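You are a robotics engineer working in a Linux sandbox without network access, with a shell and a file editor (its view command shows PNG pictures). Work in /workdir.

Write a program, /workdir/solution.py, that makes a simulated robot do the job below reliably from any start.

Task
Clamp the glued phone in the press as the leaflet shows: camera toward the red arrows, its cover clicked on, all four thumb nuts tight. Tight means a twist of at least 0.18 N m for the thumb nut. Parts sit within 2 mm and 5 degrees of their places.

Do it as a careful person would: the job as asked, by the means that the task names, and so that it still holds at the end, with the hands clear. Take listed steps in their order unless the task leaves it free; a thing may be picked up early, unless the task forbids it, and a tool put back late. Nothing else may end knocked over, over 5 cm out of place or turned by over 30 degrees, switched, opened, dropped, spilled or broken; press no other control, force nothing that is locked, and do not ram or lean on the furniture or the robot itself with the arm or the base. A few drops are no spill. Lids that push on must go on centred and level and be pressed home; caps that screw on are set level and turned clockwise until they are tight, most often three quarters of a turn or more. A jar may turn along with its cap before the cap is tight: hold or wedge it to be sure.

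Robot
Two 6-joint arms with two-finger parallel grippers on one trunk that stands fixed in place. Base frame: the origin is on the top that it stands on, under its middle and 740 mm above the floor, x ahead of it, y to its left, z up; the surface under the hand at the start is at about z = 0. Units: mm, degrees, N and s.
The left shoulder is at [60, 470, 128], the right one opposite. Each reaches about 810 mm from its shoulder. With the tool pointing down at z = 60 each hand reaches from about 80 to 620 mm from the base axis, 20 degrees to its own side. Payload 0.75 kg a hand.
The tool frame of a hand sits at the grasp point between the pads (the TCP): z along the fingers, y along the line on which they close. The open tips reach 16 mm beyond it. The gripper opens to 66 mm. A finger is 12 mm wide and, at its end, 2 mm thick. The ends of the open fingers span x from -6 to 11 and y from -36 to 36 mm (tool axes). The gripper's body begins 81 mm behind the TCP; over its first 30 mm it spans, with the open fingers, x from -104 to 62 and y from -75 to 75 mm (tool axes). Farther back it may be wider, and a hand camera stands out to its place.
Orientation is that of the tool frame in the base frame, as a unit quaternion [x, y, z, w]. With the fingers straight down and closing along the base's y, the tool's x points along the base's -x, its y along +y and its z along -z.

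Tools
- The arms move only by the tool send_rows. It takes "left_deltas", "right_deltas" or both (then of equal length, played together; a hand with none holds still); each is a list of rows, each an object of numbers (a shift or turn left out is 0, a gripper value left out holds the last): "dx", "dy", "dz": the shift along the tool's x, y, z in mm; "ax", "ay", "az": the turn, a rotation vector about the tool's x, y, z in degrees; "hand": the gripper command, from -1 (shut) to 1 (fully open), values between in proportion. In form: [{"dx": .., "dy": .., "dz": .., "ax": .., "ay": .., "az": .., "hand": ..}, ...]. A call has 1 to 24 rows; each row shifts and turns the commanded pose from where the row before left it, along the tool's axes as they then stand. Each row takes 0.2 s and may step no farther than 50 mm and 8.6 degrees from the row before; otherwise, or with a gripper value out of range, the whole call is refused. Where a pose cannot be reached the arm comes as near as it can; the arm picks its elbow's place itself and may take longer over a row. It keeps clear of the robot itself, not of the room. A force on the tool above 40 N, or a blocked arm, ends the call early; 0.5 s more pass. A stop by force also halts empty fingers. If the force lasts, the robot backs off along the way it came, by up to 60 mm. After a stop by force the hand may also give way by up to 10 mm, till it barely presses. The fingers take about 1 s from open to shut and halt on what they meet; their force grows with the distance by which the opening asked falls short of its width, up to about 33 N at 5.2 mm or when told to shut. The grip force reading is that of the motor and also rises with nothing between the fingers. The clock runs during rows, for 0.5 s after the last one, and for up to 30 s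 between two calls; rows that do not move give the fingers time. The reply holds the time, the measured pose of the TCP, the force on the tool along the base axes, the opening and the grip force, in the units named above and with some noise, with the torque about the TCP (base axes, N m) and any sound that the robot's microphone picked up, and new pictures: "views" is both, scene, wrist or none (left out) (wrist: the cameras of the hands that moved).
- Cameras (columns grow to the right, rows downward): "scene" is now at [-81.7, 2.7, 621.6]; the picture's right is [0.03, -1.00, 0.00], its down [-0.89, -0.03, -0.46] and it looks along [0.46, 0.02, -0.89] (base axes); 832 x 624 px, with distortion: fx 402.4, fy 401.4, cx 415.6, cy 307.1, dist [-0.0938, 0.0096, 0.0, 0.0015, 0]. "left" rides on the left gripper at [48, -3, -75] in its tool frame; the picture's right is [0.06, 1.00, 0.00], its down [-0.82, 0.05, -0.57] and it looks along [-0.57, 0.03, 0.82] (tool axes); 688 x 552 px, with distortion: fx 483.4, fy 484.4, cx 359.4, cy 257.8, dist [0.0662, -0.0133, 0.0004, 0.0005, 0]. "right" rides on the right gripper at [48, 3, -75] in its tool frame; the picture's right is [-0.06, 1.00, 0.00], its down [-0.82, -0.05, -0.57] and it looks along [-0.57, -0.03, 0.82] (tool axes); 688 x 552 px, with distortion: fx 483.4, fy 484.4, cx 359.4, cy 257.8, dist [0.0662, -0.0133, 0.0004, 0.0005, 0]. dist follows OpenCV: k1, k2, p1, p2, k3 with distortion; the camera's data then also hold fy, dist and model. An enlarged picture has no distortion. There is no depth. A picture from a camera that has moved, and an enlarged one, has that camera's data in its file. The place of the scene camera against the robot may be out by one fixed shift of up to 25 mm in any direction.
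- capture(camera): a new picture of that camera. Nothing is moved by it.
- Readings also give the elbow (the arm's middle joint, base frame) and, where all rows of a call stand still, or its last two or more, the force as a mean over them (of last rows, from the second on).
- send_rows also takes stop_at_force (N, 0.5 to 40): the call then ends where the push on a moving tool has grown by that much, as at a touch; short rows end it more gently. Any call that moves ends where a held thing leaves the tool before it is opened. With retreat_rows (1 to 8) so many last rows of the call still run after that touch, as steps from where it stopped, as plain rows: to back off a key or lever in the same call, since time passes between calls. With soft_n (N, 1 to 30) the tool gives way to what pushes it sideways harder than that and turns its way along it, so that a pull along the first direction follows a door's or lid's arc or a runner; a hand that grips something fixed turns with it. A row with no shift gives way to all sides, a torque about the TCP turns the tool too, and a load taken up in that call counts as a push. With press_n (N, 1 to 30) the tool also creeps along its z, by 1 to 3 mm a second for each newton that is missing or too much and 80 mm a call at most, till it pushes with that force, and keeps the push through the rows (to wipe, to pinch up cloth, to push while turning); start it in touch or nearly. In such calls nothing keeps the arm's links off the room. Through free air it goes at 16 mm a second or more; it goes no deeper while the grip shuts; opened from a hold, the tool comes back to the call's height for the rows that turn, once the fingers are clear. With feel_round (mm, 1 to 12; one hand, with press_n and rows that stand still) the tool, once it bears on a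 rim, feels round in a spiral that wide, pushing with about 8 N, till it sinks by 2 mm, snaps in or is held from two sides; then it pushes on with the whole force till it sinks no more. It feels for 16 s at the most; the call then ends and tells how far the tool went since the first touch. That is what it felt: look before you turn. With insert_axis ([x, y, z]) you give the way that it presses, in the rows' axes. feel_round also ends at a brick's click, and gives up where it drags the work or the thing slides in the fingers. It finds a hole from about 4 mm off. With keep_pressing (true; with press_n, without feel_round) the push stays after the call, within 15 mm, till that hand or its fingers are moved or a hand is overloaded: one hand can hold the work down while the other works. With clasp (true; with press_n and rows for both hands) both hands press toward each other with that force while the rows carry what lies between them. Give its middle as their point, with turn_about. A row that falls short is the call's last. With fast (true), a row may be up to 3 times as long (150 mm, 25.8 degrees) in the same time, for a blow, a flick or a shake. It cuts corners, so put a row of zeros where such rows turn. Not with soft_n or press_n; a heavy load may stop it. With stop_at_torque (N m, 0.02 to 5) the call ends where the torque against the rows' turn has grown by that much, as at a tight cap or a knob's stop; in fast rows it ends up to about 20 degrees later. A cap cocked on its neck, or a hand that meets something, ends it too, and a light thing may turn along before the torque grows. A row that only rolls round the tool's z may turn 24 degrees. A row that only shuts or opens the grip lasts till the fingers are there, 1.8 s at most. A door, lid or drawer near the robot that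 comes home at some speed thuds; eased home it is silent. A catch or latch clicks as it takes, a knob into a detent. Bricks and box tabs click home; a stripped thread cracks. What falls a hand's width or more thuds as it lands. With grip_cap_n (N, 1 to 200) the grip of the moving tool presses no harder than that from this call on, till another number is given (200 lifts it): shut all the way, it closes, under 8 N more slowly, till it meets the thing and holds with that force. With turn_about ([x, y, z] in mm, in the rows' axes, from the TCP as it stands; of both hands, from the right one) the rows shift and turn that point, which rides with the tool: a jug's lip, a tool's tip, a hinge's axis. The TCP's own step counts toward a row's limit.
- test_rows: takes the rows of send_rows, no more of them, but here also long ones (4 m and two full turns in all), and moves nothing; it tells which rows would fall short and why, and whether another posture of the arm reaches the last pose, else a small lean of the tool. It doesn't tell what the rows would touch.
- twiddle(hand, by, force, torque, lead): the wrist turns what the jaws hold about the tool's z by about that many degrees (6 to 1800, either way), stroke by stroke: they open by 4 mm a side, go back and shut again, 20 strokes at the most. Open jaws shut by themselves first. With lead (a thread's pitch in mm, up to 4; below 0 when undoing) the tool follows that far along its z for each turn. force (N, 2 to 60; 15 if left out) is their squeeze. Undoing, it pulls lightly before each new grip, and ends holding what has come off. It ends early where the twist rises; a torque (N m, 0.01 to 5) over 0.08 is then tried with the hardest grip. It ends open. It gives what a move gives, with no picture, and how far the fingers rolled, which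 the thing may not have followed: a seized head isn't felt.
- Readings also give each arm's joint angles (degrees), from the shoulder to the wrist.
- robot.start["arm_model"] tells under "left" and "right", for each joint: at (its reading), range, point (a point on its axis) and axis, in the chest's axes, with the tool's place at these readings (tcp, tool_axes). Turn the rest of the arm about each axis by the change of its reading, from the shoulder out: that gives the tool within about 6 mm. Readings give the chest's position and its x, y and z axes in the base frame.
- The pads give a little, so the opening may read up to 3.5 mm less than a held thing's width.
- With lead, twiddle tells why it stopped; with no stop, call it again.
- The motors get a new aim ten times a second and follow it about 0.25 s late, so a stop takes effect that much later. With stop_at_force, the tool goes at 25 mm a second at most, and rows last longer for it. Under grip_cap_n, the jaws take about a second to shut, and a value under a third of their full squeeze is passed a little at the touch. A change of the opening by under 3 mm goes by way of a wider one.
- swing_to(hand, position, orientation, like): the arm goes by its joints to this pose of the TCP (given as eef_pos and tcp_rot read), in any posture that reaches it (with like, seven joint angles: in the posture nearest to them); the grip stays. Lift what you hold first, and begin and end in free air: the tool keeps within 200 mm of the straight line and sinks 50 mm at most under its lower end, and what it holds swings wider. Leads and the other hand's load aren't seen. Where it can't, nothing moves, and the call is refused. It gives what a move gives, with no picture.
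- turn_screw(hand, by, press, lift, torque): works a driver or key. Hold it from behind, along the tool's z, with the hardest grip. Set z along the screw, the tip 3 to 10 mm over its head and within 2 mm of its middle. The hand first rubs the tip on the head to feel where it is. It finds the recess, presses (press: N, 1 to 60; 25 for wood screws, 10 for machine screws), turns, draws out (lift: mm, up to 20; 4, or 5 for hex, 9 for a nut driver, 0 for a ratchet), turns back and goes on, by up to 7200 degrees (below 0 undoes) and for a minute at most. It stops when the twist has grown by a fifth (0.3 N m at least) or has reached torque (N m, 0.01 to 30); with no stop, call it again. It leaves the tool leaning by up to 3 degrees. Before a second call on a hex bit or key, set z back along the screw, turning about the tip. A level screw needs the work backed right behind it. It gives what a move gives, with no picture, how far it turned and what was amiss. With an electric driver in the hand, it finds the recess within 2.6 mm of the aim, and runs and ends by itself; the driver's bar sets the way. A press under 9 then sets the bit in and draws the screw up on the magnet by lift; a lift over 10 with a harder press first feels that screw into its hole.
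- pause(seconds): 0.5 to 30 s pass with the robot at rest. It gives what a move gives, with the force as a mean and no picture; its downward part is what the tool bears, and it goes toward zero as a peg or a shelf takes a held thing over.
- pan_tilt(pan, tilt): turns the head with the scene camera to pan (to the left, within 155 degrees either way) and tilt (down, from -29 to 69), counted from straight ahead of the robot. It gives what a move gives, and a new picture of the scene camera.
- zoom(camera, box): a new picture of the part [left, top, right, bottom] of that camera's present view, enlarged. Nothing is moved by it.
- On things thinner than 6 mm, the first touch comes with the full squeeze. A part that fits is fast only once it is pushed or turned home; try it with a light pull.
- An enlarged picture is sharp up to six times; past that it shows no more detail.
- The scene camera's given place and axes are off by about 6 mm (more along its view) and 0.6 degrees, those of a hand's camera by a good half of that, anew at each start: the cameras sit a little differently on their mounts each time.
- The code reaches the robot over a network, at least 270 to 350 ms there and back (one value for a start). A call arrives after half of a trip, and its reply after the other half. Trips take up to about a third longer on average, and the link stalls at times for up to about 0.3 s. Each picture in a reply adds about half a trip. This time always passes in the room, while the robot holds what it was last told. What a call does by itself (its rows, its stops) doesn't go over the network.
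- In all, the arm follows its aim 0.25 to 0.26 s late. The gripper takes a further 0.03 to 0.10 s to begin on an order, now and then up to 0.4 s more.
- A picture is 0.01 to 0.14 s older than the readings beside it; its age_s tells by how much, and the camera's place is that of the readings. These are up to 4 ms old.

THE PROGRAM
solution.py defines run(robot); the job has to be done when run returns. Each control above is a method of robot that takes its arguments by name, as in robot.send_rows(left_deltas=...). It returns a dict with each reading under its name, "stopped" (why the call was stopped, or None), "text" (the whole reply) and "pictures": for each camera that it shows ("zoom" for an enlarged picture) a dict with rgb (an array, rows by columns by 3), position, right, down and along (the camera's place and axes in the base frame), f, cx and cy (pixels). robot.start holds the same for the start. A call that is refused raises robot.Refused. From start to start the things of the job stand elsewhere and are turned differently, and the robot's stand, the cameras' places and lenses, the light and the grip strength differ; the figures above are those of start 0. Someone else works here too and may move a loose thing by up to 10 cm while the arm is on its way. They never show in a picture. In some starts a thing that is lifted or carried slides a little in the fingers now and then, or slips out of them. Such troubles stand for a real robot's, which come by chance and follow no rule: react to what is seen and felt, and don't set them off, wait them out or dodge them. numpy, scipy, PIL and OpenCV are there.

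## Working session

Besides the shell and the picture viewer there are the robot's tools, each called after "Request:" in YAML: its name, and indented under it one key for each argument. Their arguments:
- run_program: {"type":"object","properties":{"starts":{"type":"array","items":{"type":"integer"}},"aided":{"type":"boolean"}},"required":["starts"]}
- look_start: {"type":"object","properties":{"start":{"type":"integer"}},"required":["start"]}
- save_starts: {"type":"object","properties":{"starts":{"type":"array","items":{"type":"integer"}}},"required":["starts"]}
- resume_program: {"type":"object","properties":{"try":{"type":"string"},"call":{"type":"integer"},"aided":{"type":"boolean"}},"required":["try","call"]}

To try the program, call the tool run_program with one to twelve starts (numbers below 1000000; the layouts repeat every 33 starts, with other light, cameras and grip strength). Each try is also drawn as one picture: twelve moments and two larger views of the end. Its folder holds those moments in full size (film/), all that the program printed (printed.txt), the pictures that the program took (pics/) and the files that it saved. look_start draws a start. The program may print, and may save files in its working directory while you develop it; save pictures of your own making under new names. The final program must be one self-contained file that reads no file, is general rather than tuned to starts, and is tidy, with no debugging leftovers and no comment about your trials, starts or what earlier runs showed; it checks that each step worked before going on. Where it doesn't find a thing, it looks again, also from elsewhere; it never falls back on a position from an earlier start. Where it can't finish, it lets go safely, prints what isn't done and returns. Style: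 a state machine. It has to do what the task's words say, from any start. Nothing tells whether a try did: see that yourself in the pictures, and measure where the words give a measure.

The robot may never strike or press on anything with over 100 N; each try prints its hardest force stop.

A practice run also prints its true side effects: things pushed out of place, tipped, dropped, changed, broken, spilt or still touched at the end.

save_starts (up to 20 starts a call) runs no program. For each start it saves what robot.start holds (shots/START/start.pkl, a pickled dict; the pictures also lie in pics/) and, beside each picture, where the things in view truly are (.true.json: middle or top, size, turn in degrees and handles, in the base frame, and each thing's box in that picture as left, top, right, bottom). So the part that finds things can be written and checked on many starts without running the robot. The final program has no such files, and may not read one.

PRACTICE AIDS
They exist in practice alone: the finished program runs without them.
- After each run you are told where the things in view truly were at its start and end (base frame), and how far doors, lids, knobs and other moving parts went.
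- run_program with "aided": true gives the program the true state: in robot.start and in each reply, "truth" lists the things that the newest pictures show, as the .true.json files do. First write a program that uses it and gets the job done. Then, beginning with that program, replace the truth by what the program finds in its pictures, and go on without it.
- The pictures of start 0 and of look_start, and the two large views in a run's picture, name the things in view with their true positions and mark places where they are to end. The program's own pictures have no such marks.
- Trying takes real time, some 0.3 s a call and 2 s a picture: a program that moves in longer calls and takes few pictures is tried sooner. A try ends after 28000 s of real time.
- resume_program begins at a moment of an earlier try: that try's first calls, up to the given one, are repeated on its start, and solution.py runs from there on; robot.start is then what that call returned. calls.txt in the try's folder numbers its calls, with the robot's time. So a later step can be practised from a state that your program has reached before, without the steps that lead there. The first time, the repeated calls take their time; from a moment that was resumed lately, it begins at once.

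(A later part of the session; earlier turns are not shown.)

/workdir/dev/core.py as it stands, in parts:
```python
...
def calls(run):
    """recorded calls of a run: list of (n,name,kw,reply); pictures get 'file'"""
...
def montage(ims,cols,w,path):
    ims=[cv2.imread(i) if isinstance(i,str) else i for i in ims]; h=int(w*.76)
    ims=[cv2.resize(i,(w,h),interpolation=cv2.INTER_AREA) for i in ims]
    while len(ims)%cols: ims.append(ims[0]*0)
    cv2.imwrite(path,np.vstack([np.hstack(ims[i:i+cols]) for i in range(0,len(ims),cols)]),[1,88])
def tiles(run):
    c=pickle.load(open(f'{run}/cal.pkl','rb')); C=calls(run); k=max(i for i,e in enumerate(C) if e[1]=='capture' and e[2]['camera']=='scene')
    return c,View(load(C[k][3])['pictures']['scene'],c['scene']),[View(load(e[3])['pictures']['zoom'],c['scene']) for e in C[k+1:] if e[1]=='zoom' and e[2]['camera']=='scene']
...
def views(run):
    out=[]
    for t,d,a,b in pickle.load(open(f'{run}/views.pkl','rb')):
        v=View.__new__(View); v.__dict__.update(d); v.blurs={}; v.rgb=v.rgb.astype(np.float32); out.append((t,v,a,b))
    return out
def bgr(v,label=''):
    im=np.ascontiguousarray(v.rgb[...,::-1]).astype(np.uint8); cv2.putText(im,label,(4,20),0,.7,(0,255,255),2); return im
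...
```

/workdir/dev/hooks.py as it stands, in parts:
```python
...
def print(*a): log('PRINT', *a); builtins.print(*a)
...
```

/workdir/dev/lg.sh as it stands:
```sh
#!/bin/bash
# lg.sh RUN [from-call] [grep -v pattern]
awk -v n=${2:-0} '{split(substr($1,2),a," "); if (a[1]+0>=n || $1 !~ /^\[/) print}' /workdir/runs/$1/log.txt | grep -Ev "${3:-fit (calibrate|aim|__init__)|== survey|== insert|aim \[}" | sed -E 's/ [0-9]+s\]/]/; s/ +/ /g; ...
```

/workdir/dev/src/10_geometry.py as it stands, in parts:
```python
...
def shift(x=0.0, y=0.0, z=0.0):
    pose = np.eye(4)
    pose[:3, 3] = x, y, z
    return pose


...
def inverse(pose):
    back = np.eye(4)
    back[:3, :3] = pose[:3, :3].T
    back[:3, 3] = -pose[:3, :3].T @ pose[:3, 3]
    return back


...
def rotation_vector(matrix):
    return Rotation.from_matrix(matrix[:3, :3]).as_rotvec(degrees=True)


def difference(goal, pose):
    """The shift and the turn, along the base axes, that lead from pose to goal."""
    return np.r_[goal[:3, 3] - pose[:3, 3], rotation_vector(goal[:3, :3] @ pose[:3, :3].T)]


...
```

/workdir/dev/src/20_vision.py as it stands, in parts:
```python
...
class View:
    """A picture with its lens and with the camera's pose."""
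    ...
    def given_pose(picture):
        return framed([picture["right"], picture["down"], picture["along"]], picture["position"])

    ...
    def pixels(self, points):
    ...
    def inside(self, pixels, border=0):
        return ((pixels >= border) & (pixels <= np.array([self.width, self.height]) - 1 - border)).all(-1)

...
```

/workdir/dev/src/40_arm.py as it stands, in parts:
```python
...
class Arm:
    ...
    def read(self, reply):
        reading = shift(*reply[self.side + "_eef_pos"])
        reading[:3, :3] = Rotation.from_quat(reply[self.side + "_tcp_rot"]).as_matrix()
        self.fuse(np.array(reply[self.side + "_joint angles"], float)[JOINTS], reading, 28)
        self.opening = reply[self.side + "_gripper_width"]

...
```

```bash
cd /workdir && dev/lg.sh 020_start5 498 '== survey|fit look|fit insp' | head -22;  dev/lg.sh 020_start5 630 '== survey|fit look|fit insp' | head -24
```

```text
[498] edge [-0.38 -2.94 -6.95 0.19] tilt [-0.51 0.86] w0
[499] edge [-0.54 -3.20 -6.94 0.18] tilt [-0.73 0.99] w0
[500] edge [-0.84 -4.20 -6.88 0.18] tilt [-1.03 1.33] w1.2
[501] edge [-0.61 -3.92 -6.76 0.12] tilt [-0.90 1.59] w2.2
[501] lower False at [36.48 3.89 55.87]
[503] look_in_hand True [0.40 1.32 -2.02 -0.69 6.98 0.33] w 20.5 est [350.80 31.62 82.71] TRUE [348.0, 27.0, 84.0] yaw -90.0 tilt 1
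[503] fit sight_press 0.94 [-0.10 -0.01 0.37 0.01 -0.13 -0.05]
[503] sight_seat off [-0.17 -0.05 0.45 0.01 -0.13 -0.05] part in seat [2.17 0.34 36.36 -0.70 0.01 -0.05]
[505] edge [0.49 0.89 2.42 0.09] tilt [0.56 -0.20] {'down': np.False_}
[506] edge [-0.46 0.43 1.86 0.14] tilt [0.33 0.18] {'down': np.False_}
[506] settle [-0.46 0.43 0.36 0.14]
[507] edge [0.18 -0.17 1.37 0.00] tilt [0.32 -0.09] w0
[507] lower True at [33.36 0.17 47.98]
[508] edge [0.34 -1.35 -0.78 0.09] tilt [0.39 -0.16] w0
[508] lower True at [33.21 1.35 30.13]
[509] look_in_hand True [0.32 1.33 -2.05 -0.67 6.94 0.29] w 20.5 est [349.67 32.73 45.45] TRUE [347.0, 28.0, 46.0] yaw -90.0 tilt 1
[509] fit sight_press 0.92 [0.29 0.46 -0.22 -0.00 -0.03 -0.06]
[509] sight_seat off [0.28 0.43 -0.21 -0.00 -0.03 -0.06] part in seat [0.59 0.97 -0.25 -0.25 -0.05 -0.09]
[509] sits True
[510] set_opening 33 -> 32.8
[511] == check bar right from [393.78 -155.64 9.88] t0 to [348.81 31.33 45.90] lean 12 cost 2.8 seat
[513] inspect bar [0.24 0.62 -0.08] TRUE [347.0, 28.0, 46.0] yaw -90.0 tilt 0 press [314.00 31.60] 0.68
[630] == insert bar right from [375.56 -147.24 10.02] t0 to [279.79 32.66 45.90] lean 0 cost 1.6 seat
[632] look_in_hand True [0.91 1.30 -3.03 0.23 0.36 0.18] w 20.9 est [282.18 30.10 95.25] TRUE [280.0, 26.0, 96.0] yaw -90.0 tilt 1
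[632] fit sight_press 0.96 [-0.55 -0.37 -0.43 0.01 0.05 0.10]
[632] sight_seat off [-0.53 -0.44 -0.40 0.01 0.05 0.10] part in seat [2.92 -2.12 49.75 0.84 -0.50 -0.38]
[634] look_in_hand True [0.79 1.29 -3.00 0.30 0.42 0.19] w 20.9 est [282.35 32.10 86.01] TRUE [280.0, 28.0, 87.0] yaw -90.0 tilt 0
[634] fit sight_press 0.85 [-0.48 -0.25 -0.34 0.01 0.04 0.11]
[634] sight_seat off [-0.46 -0.32 -0.32 0.01 0.04 0.11] part in seat [3.01 -0.24 40.43 0.22 -0.16 -0.14]
[636] look_in_hand True [0.79 1.28 -2.98 0.43 0.40 0.19] w 20.9 est [282.25 32.47 86.13] TRUE [280.0, 29.0, 87.0] yaw -90.0 tilt 0
[636] fit sight_press 0.83 [-0.47 -0.28 -0.31 0.01 0.04 0.12]
[636] sight_seat off [-0.45 -0.35 -0.28 0.01 0.04 0.12] part in seat [2.91 0.16 40.51 0.29 -0.31 -0.12]
[638] look_in_hand True [0.73 1.27 -2.92 0.52 0.40 0.18] w 20.9 est [281.19 32.69 86.06] TRUE [279.0, 29.0, 87.0] yaw -90.0 tilt 0
[638] fit sight_press 0.87 [-0.31 -0.46 -0.58 0.01 0.04 0.13]
[638] sight_seat off [-0.28 -0.55 -0.55 0.01 0.04 0.13] part in seat [1.69 0.57 40.71 0.24 -0.07 -0.13]
[639] edge [0.99 1.02 2.68 0.14] tilt [0.27 -0.38] {'down': np.True_}
[640] edge [0.90 1.20 4.20 -0.18] tilt [0.40 -0.44] {'down': np.False_}
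[641] edge [-0.47 -0.11 6.49 -0.18] tilt [-0.07 0.03] {'down': np.False_}
[643] edge [-1.35 -2.57 -0.75 0.14] tilt [-0.73 0.27] {'down': np.False_}
[643] settle [-1.35 -2.57 -2.25 0.14]
[644] edge [1.79 0.43 0.01 0.06] tilt [0.08 -0.37] w0
[644] lower True at [-37.05 -0.95 48.34]
[645] edge [1.63 -0.86 -0.53 0.06] tilt [-0.00 -0.26] w0
[645] lower True at [-36.88 0.33 28.88]
[646] look_in_hand True [0.61 1.30 -2.82 0.22 0.08 0.26] w 20.9 est [280.28 32.91 44.22] TRUE [278.0, 29.0, 46.0] yaw -90.0 tilt 1
[646] fit sight_press 0.81 [-0.16 -0.64 -0.74 -0.01 0.03 -0.02]
```

```bash
cd /workdir && cat > tmp/t22.py <<'E'
exec(open('dev/core.py').read())
for run in ['020_start5','020_start0','020_start12']:
    C=calls('runs/'+run); st=C[0][3]
    def rd(r,s):
        p=shift(*r[s+'_eef_pos']); p[:3,:3]=Rotation.from_quat(r[s+'_tcp_rot']).as_matrix(); return p
    for s in('left','right'):
        gm=inverse(rd(st,s))@View.given_pose(st['pictures'][s]); D=[]
        for (n0,a0,k0,r0),(n,a,k,r) in zip(C,C[1:]):
            if a=='capture' and k['camera']==s and a0=='send_rows':
                D.append(np.r_[n,difference(inverse(rd(r0,s))@View.given_pose(r['pictures'][s]),gm)])
        D=np.array(D); print(run,s,'given',gm[:3,3],'median',np.median(D[:,1:],0),'sd',D[:,1:].std(0),len(D))
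        if run=='020_start5' and s=='right': print(D[[0,1,2,3,4,20,21,22,40,41,42]]); print([k for k in r if 'pic' not in k and k!='text'], r['text'][:400])
E
python3 tmp/t22.py
```

```text
020_start5 left given [ 47.10  -2.60 -75.16] median [ 0.41  0.23  0.19 -0.02 -0.02 -0.02] sd [0.60 0.51 0.24 0.05 0.05 0.11] 32
020_start5 right given [ 46.79   3.99 -75.06] median [ 0.02 -2.29  0.51 -0.01  0.01  0.01] sd [0.49 0.57 0.41 0.06 0.06 0.05] 91
[[ 29.00  -1.05  -1.55   0.73  -0.09  -0.27  -0.12]
 [ 31.00  -0.50  -0.86   0.55  -0.11   0.04   0.04]
 [ 33.00   0.05  -0.18   0.94  -0.11  -0.05  -0.08]
 [ 35.00   0.87   0.55   1.05  -0.14  -0.04   0.06]
 [ 37.00  -0.82  -0.86   0.13   0.01   0.02  -0.00]
 [258.00  -0.29  -2.01   0.44   0.02   0.01  -0.01]
 [260.00  -0.03  -1.90   0.63   0.07   0.04  -0.03]
 [263.00  -0.21  -1.69   0.72   0.03  -0.01   0.05]
 [366.00  -0.11  -2.21   0.46  -0.02  -0.05  -0.00]
 [381.00   1.71  -2.59   0.90  -0.19   0.03  -0.07]
 [391.00  -0.12  -2.20   1.16  -0.00   0.07   0.05]]
['stopped', 'taken', 'truth'] taken
020_start0 left given [ 48.15  -3.65 -75.25] median [ 0.07  0.35  0.33  0.01 -0.10 -0.03] sd [0.37 0.31 0.29 0.05 0.04 0.06] 28
020_start0 right given [ 48.39   2.00 -74.73] median [ 0.49  1.05  0.09 -0.04 -0.08 -0.07] sd [0.61 0.65 0.33 0.06 0.05 0.05] 33
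020_start12 left given [ 48.40  -3.25 -75.15] median [-0.33 -0.22  0.28 -0.01 -0.07  0.02] sd [0.49 0.38 0.19 0.05 0.06 0.06] 36
020_start12 right given [ 48.89   1.85 -74.23] median [ 0.15  1.50 -0.50  0.02  0.12 -0.07] sd [0.52 0.60 0.26 0.04 0.05 0.06] 31
```

```bash
cd /workdir && cat > tmp/t22.py <<'E'
exec(open('dev/core.py').read())
for run in ['020_start5','020_start0','020_start12','017_start2']:
    C=calls('runs/'+run); st=C[0][3]
    def rd(r,s):
        p=shift(*r[s+'_eef_pos']); p[:3,:3]=Rotation.from_quat(r[s+'_tcp_rot']).as_matrix(); return p
    print(run,'chest',st['chest position'])
    for s in('left','right'):
        P=[(rd(st,s),View.given_pose(st['pictures'][s]))]
        for (n0,a0,k0,r0),(n,a,k,r) in zip(C,C[1:]):
            if a=='capture' and k['camera']==s and a0=='send_rows': P.append((rd(r0,s),View.given_pose(r['pictures'][s])))
        A=np.vstack([np.c_[t[:3,:3],np.eye(3)[:,:2]] for t,c in P]); b=np.concatenate([c[:3,3]-t[:3,3] for t,c in P])
        x=np.linalg.lstsq(A,b,rcond=None)[0]; res=(b-A@x).reshape(-1,3)
        print(' ',s,'mount',x[:3],'base',x[3:],'res sd',res.std(0),'start res',res[0],'rot',rotation_vector(inverse(P[0][0])@P[0][1]), 'model tcp - reading',np.array(st['arm_model'][s]['tcp'])+[0,0,128]-st[s+'_eef_pos'],'shoulder',st['arm_model'][s]['point'][0])
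E
python3 tmp/t22.py; python3 - <<'E'
exec(open('/workdir/dev/core.py').read())
C=calls('/workdir/runs/020_start5')
for e in C[506:510]: print(e[0],e[1],{k:v for k,v in e[3].items() if k.startswith('right_e') or 'right_joint' in k or k=='time_s'},{k:v for k,v in e[3].get('pictures',{}).get('right',{}).items() if k in('position','age_s')})
print(C[0][3]['arm_model']['right'])
E
```

```text
020_start5 chest [-0.1, -0.1, 128.0]
  left mount [ 47.99  -2.98 -74.99] base [0.86 0.45] res sd [0.22 0.17 0.21] start res [ 0.03 -0.07  0.17] rot [-28.03 -26.48  83.63] model tcp - reading [ 0.10 -0.20  0.10] shoulder [60.0, 470.0, -48.0]
  right mount [ 47.94   2.89 -74.60] base [1.34 1.05] res sd [0.18 0.21 0.37] start res [-0.20  0.05  0.45] rot [-26.82 -28.53  90.19] model tcp - reading [-0.20  0.00  0.20] shoulder [60.0, -470.0, -48.0]
020_start0 chest [0.1, -0.1, 127.9]
  left mount [ 47.98  -2.97 -74.85] base [-0.34 -0.37] res sd [0.17 0.23 0.30] start res [ 0.17 -0.31  0.40] rot [-28.03 -26.36  83.72] model tcp - reading [ 0.10 -0.10  0.10] shoulder [60.0, 470.0, -48.0]
  right mount [ 48.04   2.84 -74.55] base [-0.62 -0.88] res sd [0.22 0.18 0.25] start res [0.28 0.04 0.19] rot [-26.75 -28.52  90.30] model tcp - reading [0.00 0.00 0.00] shoulder [60.0, -470.0, -48.0]
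020_start12 chest [0.0, -0.1, 128.1]
  left mount [ 48.00  -2.92 -74.94] base [-0.54 -0.51] res sd [0.16 0.25 0.19] start res [0.14 0.18 0.21] rot [-28.03 -26.37  83.60] model tcp - reading [0.00 0.00 0.00] shoulder [60.0, 470.0, -48.0]
  right mount [ 48.00   2.88 -74.54] base [-0.72 -1.05] res sd [0.19 0.22 0.24] start res [-0.17  0.02 -0.29] rot [-26.97 -28.58  90.24] model tcp - reading [ 0.00  0.00 -0.20] shoulder [60.0, -470.0, -48.0]
017_start2 chest [0.0, -0.0, 128.0]
  left mount [ 47.92  -2.81 -74.93] base [-0.83  0.24] res sd [0.18 0.22 0.21] start res [ 0.30 -0.13  0.12] rot [-28.25 -26.48  83.73] model tcp - reading [ 0.20 -0.10  0.00] shoulder [60.0, 470.0, -48.0]
  right mount [ 48.01   2.80 -74.62] base [-1.61  0.33] res sd [0.21 0.19 0.22] start res [ 0.14  0.16 -0.28] rot [-27.05 -28.65  90.37] model tcp - reading [-0.10 -0.20 -0.10] shoulder [60.0, -470.0, -48.0]
506 send_rows {'time_s': 997.8, 'right_eef_pos': [350.1, 23.0, 88.8], 'right_joint angles': [56.6, 36.4, 0.0, 64.1, 9.2, 65.1, -40.2], 'right_elbow': [185.7, -281.3, 333.7]} {}
507 send_rows {'time_s': 999.9, 'right_eef_pos': [349.4, 23.5, 74.8], 'right_joint angles': [56.6, 37.2, 0.0, 65.4, 9.7, 63.2, -40.8], 'right_elbow': [186.0, -280.2, 330.9]} {}
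508 send_rows {'time_s': 1002.2, 'right_eef_pos': [349.1, 24.7, 57.0], 'right_joint angles': [56.7, 38.4, 0.0, 66.7, 9.9, 60.8, -41.2], 'right_elbow': [187.7, -275.1, 325.3]} {}
509 capture {} {'position': array([350.50, -42.00, 114.40]), 'age_s': 0.043}
{'at': [40.47, 6.92, 0.0, 83.2, 0.01, 90.6, 40.34], 'range': [[-175.0, 175.0], [-104.0, 70.0], [0.0, 0.0], [2.0, 178.0], [-175.0, 175.0], [-105.0, 126.0], [-175.0, 175.0]], 'point': [[60.0, -470.0, -48.0], [60.0, -470.0, 0.0], [60.0, -470.0, 0.0], [132.5, -408.2, 290.7], [284.6, -278.4, 290.3], [360.7, -213.5, 290.1], [359.7, -214.3, 185.3]], 'axis': [[0.0, 0.0, 1.0], [-0.649, 0.7608, 0.0], [0.0, 0.0, 0.0], [-0.649, 0.7608, 0.0], [0.7608, 0.649, -0.002], [-0.649, 0.7608, 0.0002], [-0.0096, -0.0079, -0.9999]], 'slides': [False, False, False, False, False, False, False], 'tcp': [358.9, -215.1, 90.4], 'tool_axes': [[-1.0, -0.0015, 0.0088], [-0.0015, 1.0, -0.0079], [-0.0088, -0.0079, -0.9999]]}
```

```bash
cd /workdir
python3 - <<'E'
exec(open('dev/core.py').read())
V=views('runs/011_start4'); s=V[0][1]
c,s,T=tiles('runs/009_start%d'%int(sorted(glob.glob('runs/009_start*'))[0].split('start')[1]))
best=[v for v in T if v.inside(v.pixels(np.array([560.,0,90])),60) or v.inside(v.pixels(np.array([540.,100,60])),60) or v.inside(v.pixels(np.array([540.,-100,60])),60)]
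print(len(best)); montage([bgr(v) for v in best[:4]],2,760,'tmp/a.jpg')
E
cat tmp/t12.py; cat tmp/t11.py; cat dev/ed.py
```

```text
0
exec(open('/workdir/dev/core.py').read())
for st in map(int,sys.argv[1:]):
    rig=ShotRig(st); t0=time.time(); b=Bench(rig,rig.P); T=truth(st%33); line=f'{st} press y {rig.P[1,3]}'
    for step in leaflet_steps():
        k=step[0].kind; got=[]
        for t in T:
            if KINDS[t['name']] is not k: continue
            G=tpose(t)[1]
            if t['tilt']>2: G=b.examine(k,G)
            got.append(G)
        got.sort(key=lambda p:-p[1,3]); seats=sorted(step,key=lambda s:-s.pose[1,3])
        line+=f'\n  {k.name}:'
        for G,s in zip(got,seats):
            t1=time.time(); m=plan(b,G,s)
            if m is None: line+=f' NONE{G[:2,3].round()}'; continue
            tool=m.source@m.grasp
            line+=f' {m.arm.side[0]}{"" if m.seat else "R"+str(m.target[:2,3].astype(int))} c{m.cost:.1f} l{tilt(m.grasp):.0f}'+(f' t{tilt(G):.0f}' if tilt(G)>1 else '')+(f' ({time.time()-t1:.0f}s)' if time.time()-t1>1.5 else '')+';'
        for s in step: b.seated[s]=s.pose
        b.survey(rig.scene)
    print(line.replace('\n',''),flush=True); del rig,b
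exec(open('/workdir/dev/core.py').read())
ims=[]
for st in map(int,sys.argv[1:]):
    rig=ShotRig(st); t0=time.time(); b=Bench(rig,rig.P); T=truth(st%33); line=f'{st}'
    steps=leaflet_steps()
    for step in steps:
        k=step[0].kind; want=len(step); C=b.candidates(k)[:want+2]; res=[b.examine(k,c) for c in C]; got=[r for r in res if r is not None]
        line+=f'\n   {k.name} {"".join("-x"[r is not None] for r in res)}' if len(got)!=want or any(r is None for r in res[:want]) else ''
        for t in T:
            if KINDS[t['name']] is not k or not got: continue
            G=tpose(t)[1]; r=min(got,key=lambda r:np.linalg.norm(r[:3,3]-G[:3,3])); e=r[:3,3]-G[:3,3]; dy=0 if k.round else wrapped(heading(r)-heading(G),360 if k.token else 180)
            if np.abs(e).max()>2.2 or abs(tilt(r)-t['tilt'])>3.5 or abs(dy)>1.5: line+=f'\n   {k.name} at {G[:3,3]} err {e} tilt {tilt(r):.0f}/{t["tilt"]} yaw {dy:.1f}'
        for i,(c,r) in enumerate(zip(C,res)):
            if (i<want)!=(r is not None) or (r is not None and tilt(r)>1):
                ims.append(overlay(rig.look(c[None,:3,3]),k.shape,c if r is None else r,label=f"{st} {k.name} {i} {r is not None and round(tilt(r))}"))
    del rig,b
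    print(line,round(time.time()-t0),flush=True)
montage(ims,6,320,'tmp/a.jpg')
def sub(p,*pairs):
    p='/workdir/dev/src/'+p; s=open(p).read()
    for a,b in pairs:
        assert a in s,(p,a)
        s=s.replace(a,b)
    open(p,'w').write(s)
def between(p,a,b,new):
    p='/workdir/dev/src/'+p; s=open(p).read(); i=s.index(a); j=s.index(b,i) if b else len(s)
    open(p,'w').write(s[:i]+new+s[j:])Traceback (most recent call last):
  File "<stdin>", line 5, in <module>
  File "<string>", line 40, in montage
    return _nx.concatenate(arrs, 0, dtype=dtype, casting=casting)
           ~~~~~~~~~~~~~~~^^^^^^^^^^^^^^^^^^^^^^^^^^^^^^^^^^^^^^^
ValueError: need at least one array to concatenate
```

View /workdir/tmp/a.jpg

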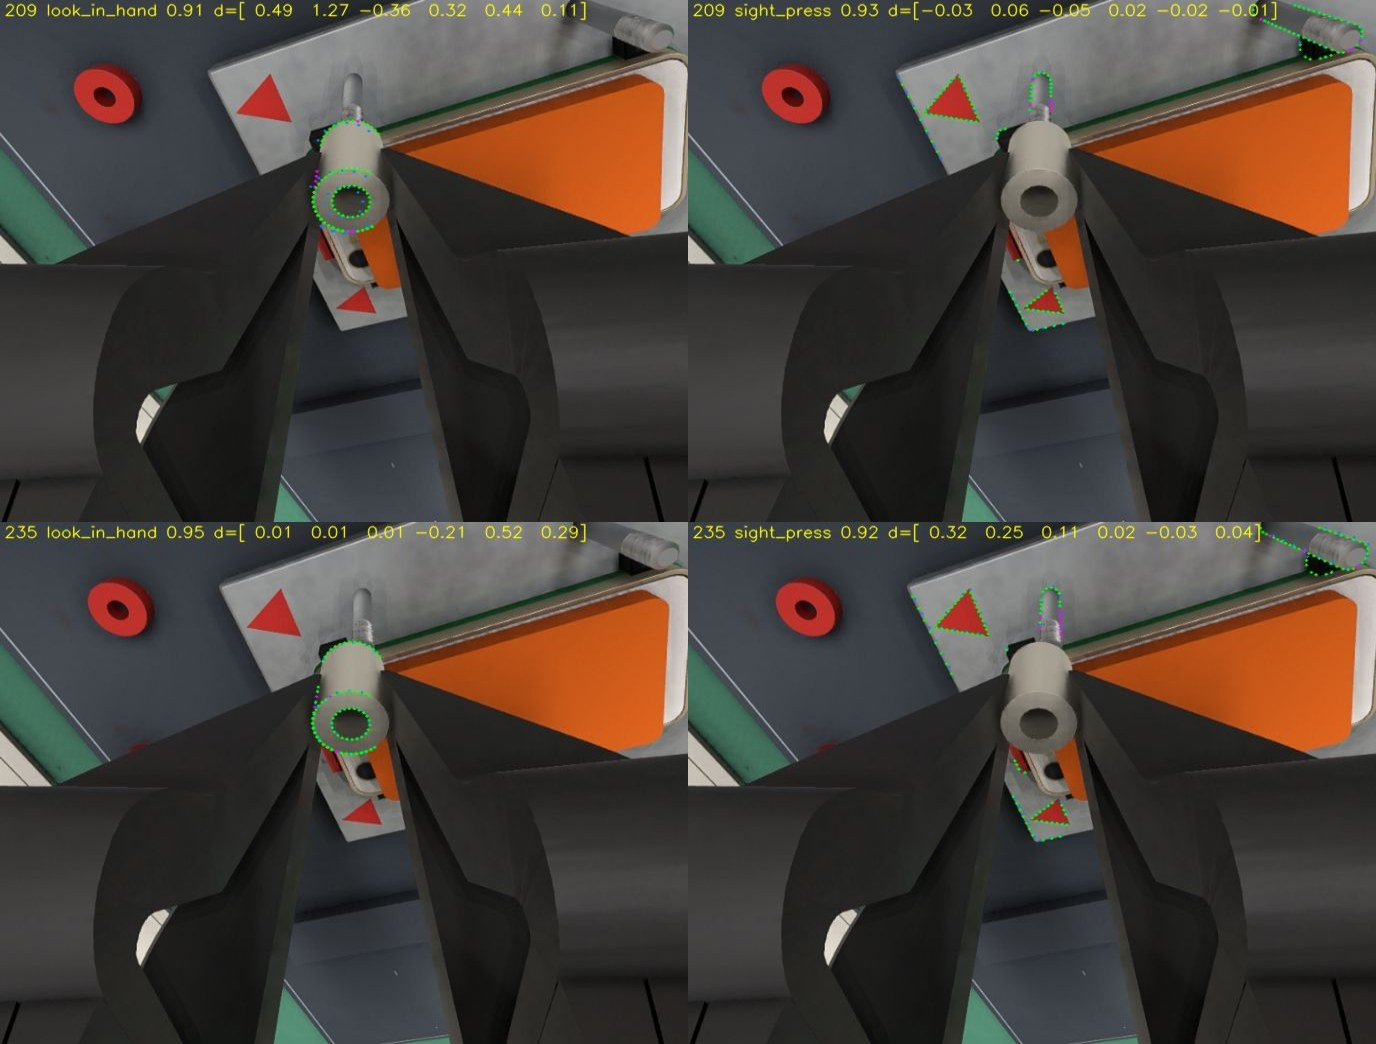

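```bash
cd /workdir && ls runs | head -20 | tr '\n' ' '; ls runs/003_start0/pics runs/004_start*/pics 2>/dev/null | grep png | head -30 | tr '\n' ' '; python3 - <<'E'
exec(open('dev/core.py').read())
fs=sorted(glob.glob('runs/00[1-4]_start0/pics/*zoom.png'))[:12]; print(fs)
montage(fs,4,300,'tmp/b.jpg')
E
```

```text
003_start0 004_start0 005_start1 005_start4 005_start6 006_start1 006_start2 007_start1 008_start1 009_start0 009_start10 009_start5 009_start6 010_start10 011_start10 011_start11 011_start12 011_start15 011_start18 011_start19 000_left.png 000_right.png 000_scene.png 003_scene.png 004_zoom.png 005_zoom.png 006_zoom.png 007_zoom.png 008_zoom.png 009_zoom.png 010_zoom.png 011_zoom.png 012_zoom.png 013_zoom.png 000_left.png 000_right.png 000_scene.png 069_right.png 071_right.png 072_right.png 073_right.png 075_right.png 078_right.png 079_right.png 080_right.png 081_right.png 083_right.png ['runs/003_start0/pics/004_zoom.png', 'runs/003_start0/pics/005_zoom.png', 'runs/003_start0/pics/006_zoom.png', 'runs/003_start0/pics/007_zoom.png', 'runs/003_start0/pics/008_zoom.png', 'runs/003_start0/pics/009_zoom.png', 'runs/003_start0/pics/010_zoom.png', 'runs/003_start0/pics/011_zoom.png', 'runs/003_start0/pics/012_zoom.png', 'runs/003_start0/pics/013_zoom.png']
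```

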